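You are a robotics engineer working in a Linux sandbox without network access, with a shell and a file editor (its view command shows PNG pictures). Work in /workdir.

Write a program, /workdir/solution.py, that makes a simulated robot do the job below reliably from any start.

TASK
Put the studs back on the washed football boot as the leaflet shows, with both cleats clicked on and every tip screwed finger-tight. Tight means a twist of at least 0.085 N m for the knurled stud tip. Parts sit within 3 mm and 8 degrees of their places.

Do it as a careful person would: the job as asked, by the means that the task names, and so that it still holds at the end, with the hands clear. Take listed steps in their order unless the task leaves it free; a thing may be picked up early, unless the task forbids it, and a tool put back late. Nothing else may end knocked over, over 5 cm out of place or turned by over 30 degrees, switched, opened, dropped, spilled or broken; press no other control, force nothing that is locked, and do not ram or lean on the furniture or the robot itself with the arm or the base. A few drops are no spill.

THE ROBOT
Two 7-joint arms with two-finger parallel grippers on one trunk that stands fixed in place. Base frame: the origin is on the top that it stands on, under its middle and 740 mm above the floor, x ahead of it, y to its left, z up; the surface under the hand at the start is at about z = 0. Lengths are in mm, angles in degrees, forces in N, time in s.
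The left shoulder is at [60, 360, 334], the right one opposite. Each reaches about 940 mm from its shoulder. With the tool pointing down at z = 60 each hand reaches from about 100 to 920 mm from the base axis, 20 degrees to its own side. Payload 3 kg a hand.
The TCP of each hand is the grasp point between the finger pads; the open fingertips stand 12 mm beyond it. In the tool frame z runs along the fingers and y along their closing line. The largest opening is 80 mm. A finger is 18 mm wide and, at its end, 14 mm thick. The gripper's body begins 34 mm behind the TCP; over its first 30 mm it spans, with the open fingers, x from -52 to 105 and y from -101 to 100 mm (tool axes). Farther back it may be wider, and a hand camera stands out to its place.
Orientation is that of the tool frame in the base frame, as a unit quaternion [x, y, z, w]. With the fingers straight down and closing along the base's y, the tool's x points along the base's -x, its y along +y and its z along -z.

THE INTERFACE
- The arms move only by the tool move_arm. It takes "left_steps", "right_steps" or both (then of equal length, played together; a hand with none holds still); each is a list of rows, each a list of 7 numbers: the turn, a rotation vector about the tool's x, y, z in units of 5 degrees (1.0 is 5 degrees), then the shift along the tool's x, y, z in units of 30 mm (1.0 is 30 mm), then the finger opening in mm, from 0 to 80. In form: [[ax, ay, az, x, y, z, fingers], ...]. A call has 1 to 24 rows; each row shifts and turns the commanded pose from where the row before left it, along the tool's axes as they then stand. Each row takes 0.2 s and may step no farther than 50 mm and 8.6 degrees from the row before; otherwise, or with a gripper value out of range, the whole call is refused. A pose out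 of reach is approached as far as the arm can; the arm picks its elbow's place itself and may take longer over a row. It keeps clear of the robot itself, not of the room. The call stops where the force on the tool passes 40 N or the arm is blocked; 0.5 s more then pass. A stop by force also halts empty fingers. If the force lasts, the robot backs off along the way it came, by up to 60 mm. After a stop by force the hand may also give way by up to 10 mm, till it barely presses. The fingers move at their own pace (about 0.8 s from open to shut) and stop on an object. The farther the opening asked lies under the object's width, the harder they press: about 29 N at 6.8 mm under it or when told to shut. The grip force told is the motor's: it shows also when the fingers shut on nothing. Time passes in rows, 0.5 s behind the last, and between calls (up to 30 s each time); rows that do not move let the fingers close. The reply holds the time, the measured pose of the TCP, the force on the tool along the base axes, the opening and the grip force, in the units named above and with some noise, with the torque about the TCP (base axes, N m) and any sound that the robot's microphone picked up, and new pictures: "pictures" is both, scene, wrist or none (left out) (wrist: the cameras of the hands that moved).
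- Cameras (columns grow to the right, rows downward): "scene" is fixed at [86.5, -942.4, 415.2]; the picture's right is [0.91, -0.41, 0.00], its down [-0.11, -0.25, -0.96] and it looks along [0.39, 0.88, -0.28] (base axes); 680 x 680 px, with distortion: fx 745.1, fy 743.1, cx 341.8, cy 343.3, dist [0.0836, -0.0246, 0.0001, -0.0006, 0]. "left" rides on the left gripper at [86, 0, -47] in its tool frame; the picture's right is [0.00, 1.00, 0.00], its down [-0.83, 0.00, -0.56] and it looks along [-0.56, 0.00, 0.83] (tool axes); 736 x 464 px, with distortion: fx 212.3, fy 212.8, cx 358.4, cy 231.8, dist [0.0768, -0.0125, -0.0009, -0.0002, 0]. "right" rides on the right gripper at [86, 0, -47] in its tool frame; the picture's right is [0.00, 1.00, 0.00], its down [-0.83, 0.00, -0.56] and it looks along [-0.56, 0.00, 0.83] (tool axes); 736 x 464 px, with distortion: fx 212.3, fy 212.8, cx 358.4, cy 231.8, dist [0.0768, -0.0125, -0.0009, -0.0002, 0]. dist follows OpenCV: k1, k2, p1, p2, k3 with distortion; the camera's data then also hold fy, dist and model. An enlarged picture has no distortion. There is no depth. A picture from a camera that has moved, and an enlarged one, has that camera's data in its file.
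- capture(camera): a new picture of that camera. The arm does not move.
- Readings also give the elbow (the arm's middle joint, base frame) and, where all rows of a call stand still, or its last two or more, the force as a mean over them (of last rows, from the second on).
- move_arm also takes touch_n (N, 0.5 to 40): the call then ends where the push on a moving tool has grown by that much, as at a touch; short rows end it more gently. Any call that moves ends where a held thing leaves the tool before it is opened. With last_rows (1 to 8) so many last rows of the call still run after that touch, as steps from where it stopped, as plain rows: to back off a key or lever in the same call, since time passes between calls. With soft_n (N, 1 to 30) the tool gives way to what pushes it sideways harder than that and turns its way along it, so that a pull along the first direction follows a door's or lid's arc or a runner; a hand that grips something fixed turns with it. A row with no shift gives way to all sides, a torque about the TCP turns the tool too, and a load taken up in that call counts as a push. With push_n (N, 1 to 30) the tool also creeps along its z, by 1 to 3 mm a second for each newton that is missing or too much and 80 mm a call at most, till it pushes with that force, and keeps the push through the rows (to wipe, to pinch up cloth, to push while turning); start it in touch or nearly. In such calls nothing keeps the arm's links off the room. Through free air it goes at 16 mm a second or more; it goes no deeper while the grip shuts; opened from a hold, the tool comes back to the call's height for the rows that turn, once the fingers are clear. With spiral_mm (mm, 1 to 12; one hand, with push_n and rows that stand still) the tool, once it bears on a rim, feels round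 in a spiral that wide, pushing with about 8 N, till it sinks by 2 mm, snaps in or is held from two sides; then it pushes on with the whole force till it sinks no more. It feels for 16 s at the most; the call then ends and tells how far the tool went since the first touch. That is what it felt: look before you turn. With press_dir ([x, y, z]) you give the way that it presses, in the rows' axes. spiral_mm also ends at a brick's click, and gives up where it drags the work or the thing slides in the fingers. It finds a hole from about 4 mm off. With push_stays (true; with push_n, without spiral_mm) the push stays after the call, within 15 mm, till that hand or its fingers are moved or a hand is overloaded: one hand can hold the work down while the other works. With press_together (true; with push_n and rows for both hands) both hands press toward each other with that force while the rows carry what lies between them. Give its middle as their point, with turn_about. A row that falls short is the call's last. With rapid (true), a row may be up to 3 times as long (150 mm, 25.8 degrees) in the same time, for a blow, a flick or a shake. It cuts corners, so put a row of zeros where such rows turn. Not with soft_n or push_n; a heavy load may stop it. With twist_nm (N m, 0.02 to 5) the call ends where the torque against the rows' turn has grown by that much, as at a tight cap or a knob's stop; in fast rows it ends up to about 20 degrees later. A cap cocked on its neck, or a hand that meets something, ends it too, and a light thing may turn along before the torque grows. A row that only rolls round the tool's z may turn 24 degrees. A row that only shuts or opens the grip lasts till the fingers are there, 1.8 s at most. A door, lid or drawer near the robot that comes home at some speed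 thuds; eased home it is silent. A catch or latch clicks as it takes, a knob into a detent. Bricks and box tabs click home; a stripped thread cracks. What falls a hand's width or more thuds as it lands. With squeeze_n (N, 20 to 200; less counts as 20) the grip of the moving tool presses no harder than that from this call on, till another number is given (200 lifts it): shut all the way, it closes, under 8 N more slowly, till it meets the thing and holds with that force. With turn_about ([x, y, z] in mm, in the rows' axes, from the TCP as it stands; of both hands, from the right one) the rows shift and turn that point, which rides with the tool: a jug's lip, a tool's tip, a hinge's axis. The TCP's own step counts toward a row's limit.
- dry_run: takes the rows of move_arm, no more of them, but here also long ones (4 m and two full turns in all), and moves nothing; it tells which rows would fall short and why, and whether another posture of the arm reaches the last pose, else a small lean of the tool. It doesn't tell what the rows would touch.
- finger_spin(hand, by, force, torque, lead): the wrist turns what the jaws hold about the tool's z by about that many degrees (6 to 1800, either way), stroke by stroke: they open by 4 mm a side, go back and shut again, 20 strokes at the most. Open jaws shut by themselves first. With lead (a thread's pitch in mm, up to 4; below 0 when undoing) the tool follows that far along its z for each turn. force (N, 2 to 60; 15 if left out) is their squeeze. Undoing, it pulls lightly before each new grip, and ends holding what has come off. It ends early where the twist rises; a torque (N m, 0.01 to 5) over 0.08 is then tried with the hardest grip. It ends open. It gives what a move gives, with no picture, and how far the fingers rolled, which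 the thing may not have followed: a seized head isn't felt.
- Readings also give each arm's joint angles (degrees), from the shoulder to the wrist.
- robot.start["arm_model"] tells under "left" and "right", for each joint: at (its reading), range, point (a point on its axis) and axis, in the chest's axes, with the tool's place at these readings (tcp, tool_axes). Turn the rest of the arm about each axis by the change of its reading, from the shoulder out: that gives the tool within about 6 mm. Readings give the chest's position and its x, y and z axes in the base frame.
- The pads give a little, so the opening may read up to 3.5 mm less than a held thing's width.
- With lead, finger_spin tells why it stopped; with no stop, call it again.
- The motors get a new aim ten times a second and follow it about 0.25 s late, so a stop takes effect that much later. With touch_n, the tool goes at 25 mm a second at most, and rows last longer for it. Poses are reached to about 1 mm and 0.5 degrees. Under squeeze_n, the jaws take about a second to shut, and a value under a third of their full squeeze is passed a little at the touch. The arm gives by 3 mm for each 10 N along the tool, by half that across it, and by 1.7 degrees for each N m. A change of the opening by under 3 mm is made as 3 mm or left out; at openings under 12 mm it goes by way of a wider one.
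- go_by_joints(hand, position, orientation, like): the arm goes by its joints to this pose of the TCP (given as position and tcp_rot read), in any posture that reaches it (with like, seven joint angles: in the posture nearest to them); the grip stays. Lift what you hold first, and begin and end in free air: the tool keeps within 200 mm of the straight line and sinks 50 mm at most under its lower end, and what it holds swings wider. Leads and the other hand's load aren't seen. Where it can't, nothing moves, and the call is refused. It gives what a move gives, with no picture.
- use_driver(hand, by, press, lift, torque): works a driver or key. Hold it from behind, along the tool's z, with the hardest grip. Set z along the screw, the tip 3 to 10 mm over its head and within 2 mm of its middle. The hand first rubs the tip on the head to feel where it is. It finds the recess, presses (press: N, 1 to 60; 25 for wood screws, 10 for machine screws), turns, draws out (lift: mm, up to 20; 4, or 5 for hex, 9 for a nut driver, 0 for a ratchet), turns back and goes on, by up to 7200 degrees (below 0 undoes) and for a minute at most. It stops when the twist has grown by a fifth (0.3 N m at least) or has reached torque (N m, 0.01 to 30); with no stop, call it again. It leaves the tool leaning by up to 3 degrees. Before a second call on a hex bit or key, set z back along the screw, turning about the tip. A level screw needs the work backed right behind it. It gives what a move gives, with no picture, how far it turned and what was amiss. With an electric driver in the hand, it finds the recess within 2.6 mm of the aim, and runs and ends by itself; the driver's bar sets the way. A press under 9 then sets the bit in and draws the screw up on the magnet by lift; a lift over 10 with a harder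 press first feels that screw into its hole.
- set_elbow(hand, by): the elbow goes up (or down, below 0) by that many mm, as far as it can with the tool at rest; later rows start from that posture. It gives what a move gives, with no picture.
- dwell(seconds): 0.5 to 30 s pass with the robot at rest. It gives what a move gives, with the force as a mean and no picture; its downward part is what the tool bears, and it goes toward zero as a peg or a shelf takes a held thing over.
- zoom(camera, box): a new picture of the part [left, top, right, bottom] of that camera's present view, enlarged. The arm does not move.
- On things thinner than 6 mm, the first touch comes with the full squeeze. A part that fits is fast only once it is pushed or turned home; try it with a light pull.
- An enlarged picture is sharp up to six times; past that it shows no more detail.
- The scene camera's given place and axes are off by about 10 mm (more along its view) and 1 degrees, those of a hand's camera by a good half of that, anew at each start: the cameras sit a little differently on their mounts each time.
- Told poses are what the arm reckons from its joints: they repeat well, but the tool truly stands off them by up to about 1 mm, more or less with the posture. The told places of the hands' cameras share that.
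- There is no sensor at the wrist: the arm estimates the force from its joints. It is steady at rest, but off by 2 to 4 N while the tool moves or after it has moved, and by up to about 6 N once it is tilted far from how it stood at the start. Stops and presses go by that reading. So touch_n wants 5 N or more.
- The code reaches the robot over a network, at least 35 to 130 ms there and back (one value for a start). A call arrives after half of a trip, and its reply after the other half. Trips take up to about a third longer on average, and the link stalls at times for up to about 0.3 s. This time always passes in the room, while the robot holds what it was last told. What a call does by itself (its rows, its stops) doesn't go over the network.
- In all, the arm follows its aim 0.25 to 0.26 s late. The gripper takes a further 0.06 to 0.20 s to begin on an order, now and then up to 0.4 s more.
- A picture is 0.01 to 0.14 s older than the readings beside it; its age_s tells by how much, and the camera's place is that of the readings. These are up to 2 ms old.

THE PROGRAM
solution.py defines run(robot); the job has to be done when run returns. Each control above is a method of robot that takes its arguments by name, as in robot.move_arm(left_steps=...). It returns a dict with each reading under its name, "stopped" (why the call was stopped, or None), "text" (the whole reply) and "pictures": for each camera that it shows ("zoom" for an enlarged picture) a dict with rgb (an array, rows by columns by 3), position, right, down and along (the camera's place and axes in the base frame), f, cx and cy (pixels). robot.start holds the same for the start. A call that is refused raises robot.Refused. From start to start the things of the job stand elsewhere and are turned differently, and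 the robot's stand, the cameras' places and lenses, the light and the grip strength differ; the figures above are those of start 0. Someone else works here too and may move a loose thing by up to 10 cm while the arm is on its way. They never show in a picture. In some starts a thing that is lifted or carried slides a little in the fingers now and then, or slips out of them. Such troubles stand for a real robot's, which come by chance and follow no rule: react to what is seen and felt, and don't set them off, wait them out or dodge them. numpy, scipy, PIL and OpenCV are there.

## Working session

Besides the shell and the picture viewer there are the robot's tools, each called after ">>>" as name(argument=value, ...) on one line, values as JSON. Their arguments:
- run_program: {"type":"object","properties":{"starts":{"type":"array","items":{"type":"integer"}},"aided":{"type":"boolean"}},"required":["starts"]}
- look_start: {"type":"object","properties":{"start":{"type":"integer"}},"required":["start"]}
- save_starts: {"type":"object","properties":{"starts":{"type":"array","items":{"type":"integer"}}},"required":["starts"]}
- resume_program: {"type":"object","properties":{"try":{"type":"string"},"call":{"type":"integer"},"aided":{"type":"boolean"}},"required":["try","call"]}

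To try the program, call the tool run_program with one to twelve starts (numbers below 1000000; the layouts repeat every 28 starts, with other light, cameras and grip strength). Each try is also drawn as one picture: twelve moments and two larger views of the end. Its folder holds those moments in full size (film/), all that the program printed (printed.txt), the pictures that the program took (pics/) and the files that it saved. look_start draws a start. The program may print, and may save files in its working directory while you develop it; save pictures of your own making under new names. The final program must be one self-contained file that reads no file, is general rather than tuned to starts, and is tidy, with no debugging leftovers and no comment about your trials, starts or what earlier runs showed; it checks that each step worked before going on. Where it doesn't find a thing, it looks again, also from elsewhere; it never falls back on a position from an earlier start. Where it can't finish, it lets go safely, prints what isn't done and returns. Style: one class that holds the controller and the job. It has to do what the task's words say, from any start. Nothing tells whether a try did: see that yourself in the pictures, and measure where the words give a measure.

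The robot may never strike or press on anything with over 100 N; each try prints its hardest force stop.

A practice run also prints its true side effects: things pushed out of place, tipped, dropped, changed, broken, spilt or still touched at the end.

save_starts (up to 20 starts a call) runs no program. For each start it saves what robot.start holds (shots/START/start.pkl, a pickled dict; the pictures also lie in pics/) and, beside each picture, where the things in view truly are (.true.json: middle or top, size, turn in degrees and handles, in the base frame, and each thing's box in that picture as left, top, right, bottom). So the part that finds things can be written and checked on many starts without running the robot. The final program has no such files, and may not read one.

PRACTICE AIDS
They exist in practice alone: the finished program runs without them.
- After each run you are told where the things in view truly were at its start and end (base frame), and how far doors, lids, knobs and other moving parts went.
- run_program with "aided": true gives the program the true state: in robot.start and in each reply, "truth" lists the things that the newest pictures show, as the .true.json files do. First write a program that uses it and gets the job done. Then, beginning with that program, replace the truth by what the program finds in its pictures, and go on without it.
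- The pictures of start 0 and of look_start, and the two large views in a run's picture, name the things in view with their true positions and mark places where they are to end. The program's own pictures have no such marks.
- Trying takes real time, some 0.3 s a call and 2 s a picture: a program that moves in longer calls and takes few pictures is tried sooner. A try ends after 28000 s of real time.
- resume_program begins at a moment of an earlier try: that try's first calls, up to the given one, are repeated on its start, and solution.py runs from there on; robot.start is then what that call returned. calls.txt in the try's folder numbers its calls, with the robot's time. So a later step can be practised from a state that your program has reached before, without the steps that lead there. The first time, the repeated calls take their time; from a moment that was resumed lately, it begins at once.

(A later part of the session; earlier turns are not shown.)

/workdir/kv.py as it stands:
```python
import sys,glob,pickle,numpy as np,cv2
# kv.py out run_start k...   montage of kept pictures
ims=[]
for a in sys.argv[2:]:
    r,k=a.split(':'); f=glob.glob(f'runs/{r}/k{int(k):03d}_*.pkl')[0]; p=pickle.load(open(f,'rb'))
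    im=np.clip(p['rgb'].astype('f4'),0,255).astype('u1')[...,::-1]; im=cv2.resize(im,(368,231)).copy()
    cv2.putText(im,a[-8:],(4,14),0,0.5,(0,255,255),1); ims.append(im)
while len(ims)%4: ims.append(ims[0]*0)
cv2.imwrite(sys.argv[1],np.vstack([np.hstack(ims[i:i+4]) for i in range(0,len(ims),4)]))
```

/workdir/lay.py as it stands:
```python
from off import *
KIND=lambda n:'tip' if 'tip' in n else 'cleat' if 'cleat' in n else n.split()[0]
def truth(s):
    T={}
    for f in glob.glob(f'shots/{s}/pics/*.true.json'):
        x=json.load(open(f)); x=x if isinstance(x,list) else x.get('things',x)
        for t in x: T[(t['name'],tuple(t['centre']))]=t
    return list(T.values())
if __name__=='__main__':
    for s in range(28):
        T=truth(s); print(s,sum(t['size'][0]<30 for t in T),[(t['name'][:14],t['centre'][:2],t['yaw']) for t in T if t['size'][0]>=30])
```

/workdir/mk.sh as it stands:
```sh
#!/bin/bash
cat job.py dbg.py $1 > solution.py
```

View /workdir/runs/045_start102/film.png

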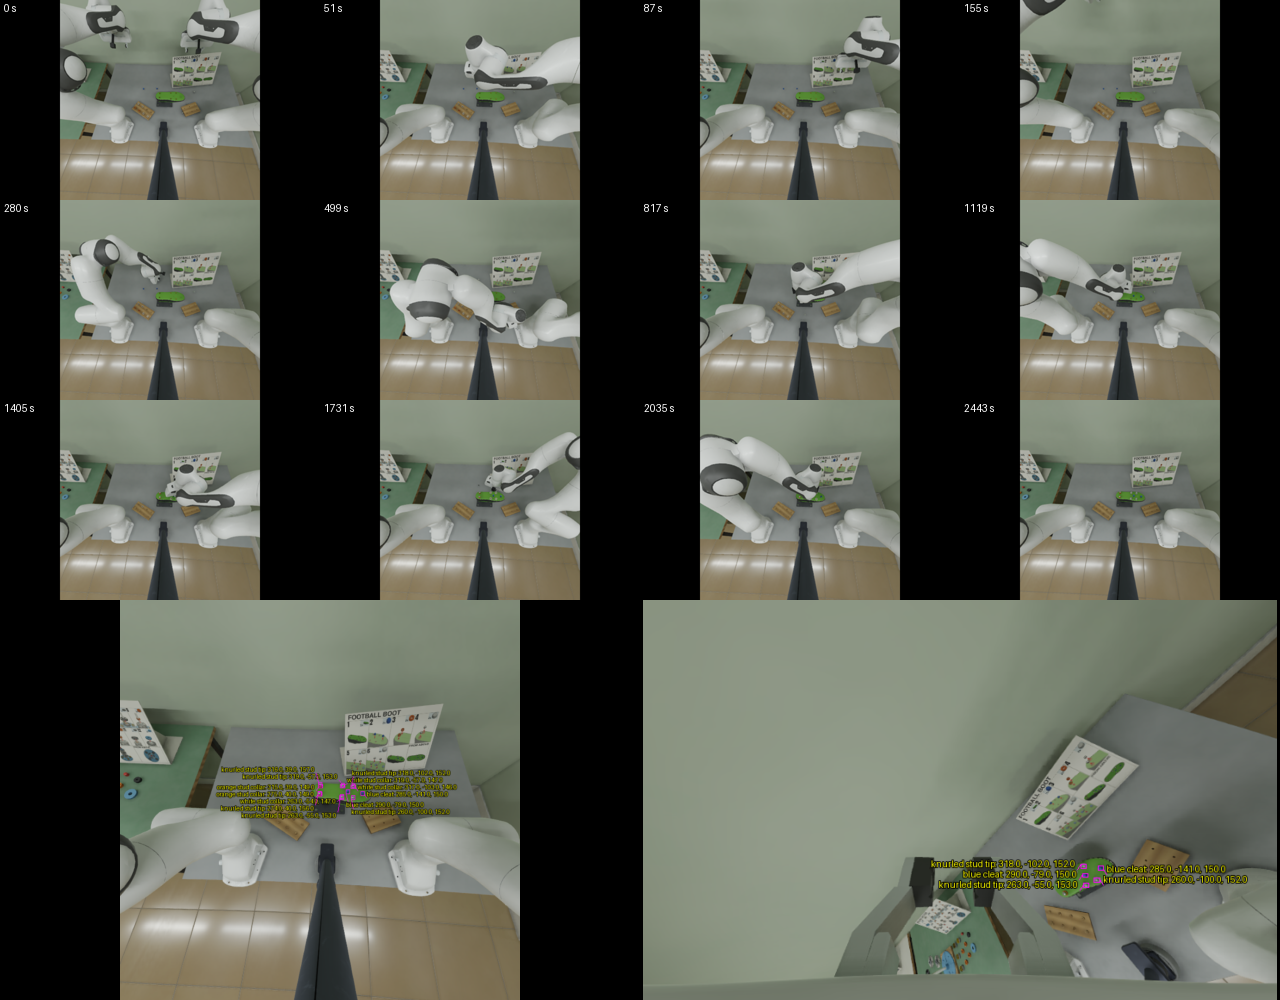

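```bash
cd /workdir && ls runs/045_start102 | head -30; ls runs/045_start102/film; grep -v "^ *$" runs/045_start102/log.txt | cut -c1-170 | head -150
```

```text
calls.txt
film
film.png
k001_examine.pkl
k002_examine.pkl
k003_examine.pkl
k004_examine.pkl
k005_examine.pkl
k006_check_grip.pkl
k007_examine.pkl
k008_examine.pkl
k009_check_grip.pkl
k010_sight_seat.pkl
k011_examine.pkl
k012_check_grip.pkl
k013_examine.pkl
k014_check_grip.pkl
k015_sight_seat.pkl
k016_examine.pkl
k017_check_grip.pkl
k018_examine.pkl
k019_check_grip.pkl
k020_sight_seat.pkl
k021_examine.pkl
k022_check_grip.pkl
k023_examine.pkl
k024_check_grip.pkl
k025_examine.pkl
k026_check_grip.pkl
k027_sight_seat.pkl
00_0s.png
01_51s.png
02_87s.png
03_155s.png
04_280s.png
05_499s.png
06_817s.png
07_1119s.png
08_1405s.png
09_1731s.png
10_2035s.png
11_2443s.png
1508    excess left tip [-28.   -5.  146.4] -> -4.3  
1522     examine left -> (tip [209.4 -92.    6.8] [-0.08, 1.0, 0.0] 2.00) k1 w0.0  
1522    survey [261.2 -56.7 146.6] -> None {'peg board': '[197.4 197.1  59. ]', 'block': '[ 223.6 -247.9  112.6]'} t[ 352 -198]2.0 t[ 352 -109]2.0 t[402 -96]2.0 w[323 -82
1522   make_good left tip [-28.   -5.  146.4] -> False  
1522   plan_fetch 1 <r [  0 -30   0   5   9] c3.2 (tip [209.4 -92.    6.8] [-0.08, 1.0, 0.0] 2.00)> cpu15
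1560   examine right -> (tip [204.8 -95.    6.9] [-0.29, -0.72, 0.63] 2.00) k2 w29.1  
1562   plan_fetch 1 <l [-123   42  -10   -3   10] c2.1 (tip [204.8 -95.    6.9] [-0.29, -0.72, 0.63] 2.00)> cpu10
1598   examine left -> (tip [204.7 -93.7   6.9] [-0.22, -0.74, 0.63] 2.00) k3 w23.0  
1600   plan_fetch 1 <l [ 58 -34   6   1   9] c9.4 (tip [204.7 -93.7   6.9] [-0.22, -0.74, 0.63] 2.00)> cpu9
1627   examine left -> (tip [202.6 -95.1   6.9] [-0.17, -0.76, 0.63] 2.00) k4 w23.0  
1632   plan_fetch 1 <l [ 62 -34  13   5   8] c9.5 (tip [202.6 -95.1   6.9] [-0.17, -0.76, 0.63] 2.00)> cpu8
1648   examine left -> (tip [203.6 -94.9   6.9] [-0.25, -0.73, 0.63] 2.00) k5 w23.0  
1657     descend [-0.  -0.2 -0.1] 
1665    check_grip left -> (tip [ 4.  -0.2 12.8] [0.41, -0.0, -0.91] 0.41) k6 w12.3  
1694   put_aside left left right -> None <l [] c0.3 (tip [480.   67.7   8. ]  2.00)> 
1694   plan_fetch 4 <l [144   0   0   0   0] c0.6 (tip [480.   67.7   8. ]  2.00)> 
1708   examine left -> (tip [484.9  65.7   6.8] [0.94, -0.34, 0.0] 2.00) k7 w20.2  
1710   plan_fetch 4 <r [156   0   0   0   0] c4.9 (tip [401.8 -96.2   8. ]  2.00)> 
1732   examine right -> (tip [402.1 -96.1   8. ]  2.00) k8 w21.0  
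1739     descend [-0.2  0.7  0.4] 
1754     check_grip right -> (tip [-1.2  0.4 10.4]  0.66) k9 w12.6  
1754      bare [262.3 -53.5 146.7] -> False  
1754     sight_seat right [-28.   -5.  146.4] -> [262.3 -53.5 146.7] k10 w12.6  
1759       descend [-0.6 -0.3 -3. ] 
1761    offer right [-28.   -5.  146.4] -> None p[261.4 -53.3 166.1] F[ 3.5 -0.1 -1.3] w12.6 g38.2 sunk0.1 held[-0.2  0.4 10.4] 
1824    ! finger_spin [] None 400.0 3 -138.6 67.0
1849    ! finger_spin [] the twist at the wrist rose to the torque asked for 130.0 3 67.0 -29.5
1849   screw_in right [-28.   -5.  146.4] -> None p[262.9 -54.9 164. ] F[-1.1 -2.  -0.8] w21.6 g0.0 
1854   excess right tip [-28.   -5.  146.4] -> 0.0  
1855  next_step  -> None DONE boot[290.1 -47.8   1.5] cpu80
1855   plan_fetch 3 <r [144  -8   0  -5   9] c1.4 (tip [ 351.6 -197.7    8. ]  2.00)> 
1869   examine right -> (tip [ 351.8 -198.1    8. ]  2.00) k11 w21.0  
1876     descend [ 0.1 -0.2  0.4] 
1880    check_grip right -> (tip [-4.5  0.6  9.9] [-0.12, -0.0, -0.99] 0.65) k12 w12.3  
1907   put_aside right right left -> None <r [] c4.8 (tip [160.   -7.8   8. ]  2.00)> 
1907   plan_fetch 3 <l [324   0   0   0   0] c1.7 (tip [160.   -7.8   8. ]  2.00)> 
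1927   examine left -> (tip [159.7  -7.3   8. ]  2.00) k13 w20.2  
1935     descend [0.2 0.1 0.5] 
1943     check_grip left -> (tip [-1.   0.5 10.2]  0.64) k14 w12.6  
1943      bare [319.3 -55.  146.6] -> False  
1943     sight_seat left [ 28.   -5.  146.4] -> [319.3 -55.  146.6] k15 w12.6  
1948       descend [ 0.5  0.7 -3. ] 
1951    offer left [ 28.   -5.  146.4] -> None p[318.4 -55.2 165.9] F[-1.  -0.3 -1.1] w12.3 g37.8 sunk0.2 held[-0.5  0.5 10.3] 
2009    ! finger_spin [] None 400.0 3 72.8 -143.4
2034    ! finger_spin [] the twist at the wrist rose to the torque asked for 131.0 3 -143.4 -46.3
2034   screw_in left [ 28.   -5.  146.4] -> None p[318.3 -56.5 163.3] F[ 0.3 -0.6 -2.8] w20.7 g0.1 
2040   excess left tip [ 28.   -5.  146.4] -> -0.3  
2041  next_step  -> None DONE boot[291.  -52.4   1.5] cpu12
2041   plan_fetch 2 <l [144 -30   0  -5   9] c4.0 (tip [ 352.2 -109.2    8. ]  2.00)> 
2056   examine left -> (tip [ 351.4 -109.2    8. ]  2.00) k16 w21.0  
2065     descend [ 0.5  1.1 -0.1] 
2073    check_grip left -> (tip [-4.3  0.3 10.4] [-0.52, 0.0, -0.86] 0.59) k17 w12.6  
2087   put_aside left left right -> None <l [] c0.5 (tip [440.  187.6   8. ]  2.00)> 
2087   plan_fetch 2 <l [228   0   0   0   0] c0.0 (tip [440.  187.6   8. ]  2.00)> 
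2093   examine left -> (tip [439.1 188.4   8. ]  2.00) k18 w20.7  
2100     descend [-0.   0.4  0.1] 
2115     check_grip left -> (tip [ 1.   0.4 10.5]  0.67) k19 w12.3  
2115      bare [259.7 -99.3 146.6] -> False  
2115     sight_seat left [-29.  -50.  146.4] -> [259.7 -99.3 146.6] k20 w12.3  
2121       descend [ 0.4  0.3 -3.2] 
2123    offer left [-29.  -50.  146.4] -> None p[259.3 -99.6 166. ] F[-0.1 -1.3 -1.7] w12.6 g38.6 sunk0.4 held[ 0.2  0.4 10.7] 
2182    ! finger_spin [] None 400.0 3 84.6 -127.4
2207    ! finger_spin [] the twist at the wrist rose to the torque asked for 119.0 4 -127.4 -22.6
2207   screw_in left [-29.  -50.  146.4] -> None p[ 259.8 -100.7  164.4] F[-0.2 -0.2 -1.8] w21.3 g0.0 
2212   excess left tip [-29.  -50.  146.4] -> -0.7  
2213  next_step  -> None DONE boot[287.  -49.9   1.5] cpu7
2213   plan_fetch 1 <l [-20  16   0  -2   9] c0.4 (tip [484.9  65.7   6.8] [0.94, -0.34, 0.0] 2.00)> cpu14
2242   examine left -> (tip [484.8  66.1   6.8] [0.95, -0.3, 0.0] 2.00) k21 w21.0  
2249     descend [-0.3 -0.5 -0.5] 
2253    check_grip left -> (tip [-0.1  0.4  9.8] [-0.96, 0.0, -0.28] 0.61) k22 w12.3  
2266   put_aside left left right -> None <l [] c0.0 (tip [480.   70.1   6.8] [1.0, 0.0, 0.0] 2.00)> 
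2266   plan_fetch 1 <l [ 0 47  0 -2  9] c1.8 (tip [480.   70.1   6.8] [1.0, 0.0, 0.0] 2.00)> 
2272   examine left -> (tip [480.9  70.    6.8] [1.0, -0.0, 0.0] 2.00) k23 w20.4  
2279     descend [ 0.5 -0.5  0.5] 
2282    check_grip left -> (tip [-2.   0.4 10.5] [-0.68, -0.0, -0.73] 0.56) k24 w12.6  
2312   put_aside left left right -> None <l [] c3.8 (tip [ 283.3 -292.4   26. ]  2.00)> 
2312   plan_fetch 1 <l [228   0   0   0   0] c0.7 (tip [ 283.3 -292.4   26. ]  2.00)> 
2319   examine left -> (tip [ 284.4 -291.6   26. ]  2.00) k25 w20.7  
2326     descend [-0.3 -0.3  0. ] 
2338     check_grip left -> (tip [-0.1  0.3 10.8]  0.66) k26 w12.6  
2338      bare [ 317.9 -102.   146.6] -> False  
2338     sight_seat left [ 29.  -50.  146.4] -> [ 317.9 -102.   146.6] k27 w12.6  
2343       descend [ 0.1 -0.  -3. ] 
2345    offer left [ 29.  -50.  146.4] -> None p[ 318.4 -102.4  165.5] F[ 0.1  0.  -0.6] w12.6 g37.6 sunk1.1 held[ 0.2  0.3 10.8] 
2408    ! finger_spin [] None 400.0 3 62.2 -145.6
2433    ! finger_spin [] the twist at the wrist rose to the torque asked for 111.0 3 -145.6 -48.8
2433   screw_in left [ 29.  -50.  146.4] -> None p[ 317.9 -102.8  165. ] F[-0.8 -0.9 -1.3] w21.3 g0.1 
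2438   excess left tip [ 29.  -50.  146.4] -> -0.7  
2439  next_step  -> None DONE boot[287.2 -54.4   1.5] cpu22
```

```bash
cd /workdir && grep survey runs/045_start102/log.txt | cut -c1-400; python kv.py /tmp/k.png 045_start102:20 045_start102:27 045_start102:10 045_start102:1 045_start102:2 045_start102:7; cat /tmp/mock12.txt
```

```text
1522    survey [261.2 -56.7 146.6] -> None {'peg board': '[197.4 197.1  59. ]', 'block': '[ 223.6 -247.9  112.6]'} t[ 352 -198]2.0 t[ 352 -109]2.0 t[402 -96]2.0 w[323 -82]2.0 t[209 -92]2.0 
0 cpu126 picks21 stock4s/35legs/14 c[-78 144]:r-8 t[ -40 -342]:l-8 t[ -60 -122]:l-16 t[-81 -38]:l-16 R4/0s t[ 74 113]:l-16 t[   3 -234]/180:r44 t[190 120]/90:l50
1 cpu204 picks20 stock4s/40legs/14 t[ -64 -365]:l-32b1 R5/0s t[-72  32]:l-24b6 R4/6s R4/6s c[-83 159]:r8b0 c[-54 369]:l44 o[135 369]:l-8 R4/0s t[ -91 -311]:l-24
2 cpu194 picks20 stock5s/39legs/14 t[  86 -154]:r6b0c8 c[-89  71]:l-8 t[  25 -368]:r-8 t[  95 -125]:r-16 t[-87 -72]:l-16 R4/0s t[88 88]:l-8
3 cpu156 picks17 stock4s/30legs/14 t[ -25 -232]:l2b11 t[  33 -362]:l-8 t[ -79 -129]:l-8
4 cpu107 picks19 stock4s/31legs/14 c[ 67 -86]:l-24 c[94 95]:l0 jump46 R4/0s o[ 54 363]:r-8 t[ -59 -141]:l-8 R4/2s t[120 -24]:l-8
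5 cpu161 picks19 stock4s/41legs/14 t[ -57 -162]:l6b8 t[-87  -3]:r-13b0 R3/4s R3/7s c[67 -1]/90:l-30 c[280 200]/90:l37 t[-73 -55]:r-24 R4/4s R4/3s
6 cpu150 picks21 stock4s/29legs/14 c[-27 155]:r-30 t[  66 -357]:r0 t[ -56 -268]:r-8 t[ 119 -243]:r0 t[ 89 -41]:l-8 stroke60 t[88 24]:r-8
7 cpu98 picks19 stock4s/35legs/14 c[124 -25]:r-8 c[82 97]:l-8 t[  33 -129]:l-30 t[ -81 -114]:l-8 R4/2s t[ 93 -98]:r-8
8 cpu114 picks18 stock4s/32legs/14 c[ 24 150]:r-33b0 c[183 186]:l0 t[-101 -134]/90:l-23b1 t[-74  20]:l-24 R3/5s R4/4s
9 cpu104 picks18 stock4s/41legs/14 t[  65 -146]:r-4b-3c4 w[ 57 160]:r0 t[ 94 -68]:l-8 t[-78 111]:r-8
10 cpu187 picks24 stock4s/37legs/14 t[ 79 -74]:r-24b-4c10 t[-59  63]:r-28b-7c13 R4/0s R5/1s R5/1s c[-39 363]:l-8 o[  5 387]:l-8 o[  5 337]:l-8 w[  6 287]:l-8 w[ 55 337]:l-8 t[  25 -154]:r-24 t[-71 -66]:r-24 R4/0s
11 cpu203 picks21 stock3s/27legs/14 t[ -40 -115]/90:l39b-12c5 c[-82  57]:l-24 R4/5s t[190  40]/90:l44 t[ -20 -388]:r-8 t[  37 -346]:l0 t[ -35 -335]:l-8 t[-65 -86]:l-24
12 cpu117 picks20 stock4s/37legs/14 c[  37 -135]:l-30 o[118 302]:r-8 t[ -78 -346]:l-8 t[ -30 -160]:l16 t[ 91 122]:r-8
13 cpu102 picks18 stock4s/31legs/14 R4/0s t[   8 -251]:l0 t[ -51 -131]:l-24 t[ 96 -68]:l-8 t[-64 -66]:l-24
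15 cpu151 picks20 stock4s/26legs/14 c[-38 406]:r0 t[  48 -397]:r-8 t[  61 -339]:l-8 t[ -41 -178]:l8 t[-95 -53]:l-8 t[122   6]:l-8
16 cpu113 picks20 stock4s/38legs/14 c[-71 106]:l47b-4 R2/4s c[-74  60]:l-30 R3/4s R3/5s t[  89 -314]:l0 t[  56 -162]:r-8 t[ 108 -236]/180:r50 t[-130 -200]/90:r-30 R5/7s R6/3s
17 cpu159 picks20 stock3s/29legs/14 c[-71  80]:l-30b0 R3/3s R4/3s c[137 -33]:r-8 t[ -45 -368]:r-8 t[   7 -363]:l-8 t[  96 -102]:r0 t[67 49]:r-24
18 cpu116 picks18 stock4s/35legs/14 t[ -14 -170]:l23b14 t[-104 -124]:l-2b17c25 t[  62 -147]:r-8 t[ 62 -60]:l-30
14 cpu633 picks22 stock6s/44legs/14 c[-54 -89]:r49b-2c14 t[85 -8]:r-30b-1 c[-80  52]:l-24 R6/2s R5/1s t[ -18 -380]:r-8 t[  10 -346]:r-8 t[-31  73]:r63b-1c28 R5/4s R2/4s t[ 110 -111]:r24
19 cpu119 picks19 stock4s/39legs/14 t[  78 -103]:r-19b-2 c[-87 -43]:r-8 o[ 83 335]:r-8 t[102 -29]:l-8 R4/0s t[105  14]:r-8
20 cpu118 picks20 stock4s/31legs/14 c[128   4]:r-8 c[-68 369]:l44 t[ -35 -364]:l-8 t[ 121 -225]/90:r50 t[  40 -326]/135:r37 t[190 120]/90:l50 R4/1s
21 cpu145 picks23 stock4s/34legs/14 c[-76 327]:l-8 t[ -36 -216]:r0 w[ 94 106]:r0 t[ -40 -134]:l-24 t[ -73 -117]:r-8 t[123 -37]:l-8 t[116  39]:r-8
22 cpu92 picks16 stock4s/30legs/14 t[ -27 -134]:l33b-11 t[109   0]:l-8
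```

View /tmp/k.png

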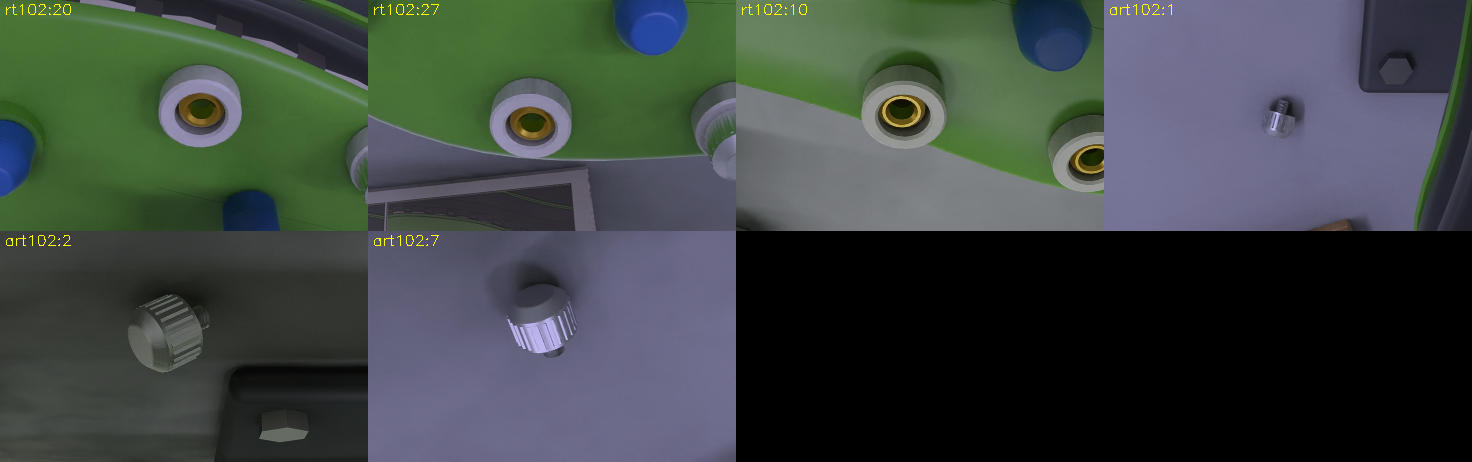

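```bash
cd /workdir && for i in $(seq 1 56); do if pgrep -f mock.py >/dev/null; then sleep 10; else break; fi; done; tail -n 6 /tmp/mock12.txt | cut -c1-260
```

```text
22 cpu92 picks16 stock4s/30legs/14 t[ -27 -134]:l33b-11 t[109   0]:l-8
24 cpu146 picks19 stock5s/37legs/14 t[   6 -148]:l25b13 t[  61 -141]:l6b-15 w[-20 175]:r-8 t[94 98]/90:l-8 t[190  40]/90:l50
23 cpu166 picks22 stock4s/39legs/14 t[ -60 -210]:l38b6c12 o[-31 399]:r-8 t[ 125 -341]:r0 R4/0s t[ -66 -325]:r50 t[ 96 -76]:l-8 t[111 -13]:r-8 t[59 81]:r-30
25 cpu241 picks24 stock4s/41legs/14 t[-72 -12]:l-15b9c13 R7/1s c[-47 159]:r-24 o[-45 387]:r-8 t[ 109 -383]:r-8 t[ -33 -342]:r30 stroke70 t[  87 -126]:l-8
26 cpu239 picks22 stock4s/34legs/14 t[ -70 -240]:l-24c6 t[-24 190]/90:r-5b9 c[-63 183]:r8 R4/1s c[ 35 188]:r-8 t[170  80]/90:l-30 t[  36 -382]:r-8 R3/3s t[  59 -174]:l24 t[ -56 -157]:l47
27 cpu140 picks20 stock5s/33legs/14 c[-68  56]:l-31b0c4 R4/5s R3/5s c[-85  99]:r-8 t[ -90 -257]:l-8 t[ -53 -207]:l0 t[ 96 -88]:l-8 t[-86 -74]:l-8
```

```bash
cd /workdir && cp job.py v/job_046.py && ./mk.sh && wc -l solution.py
```

```text
1908 solution.py
```

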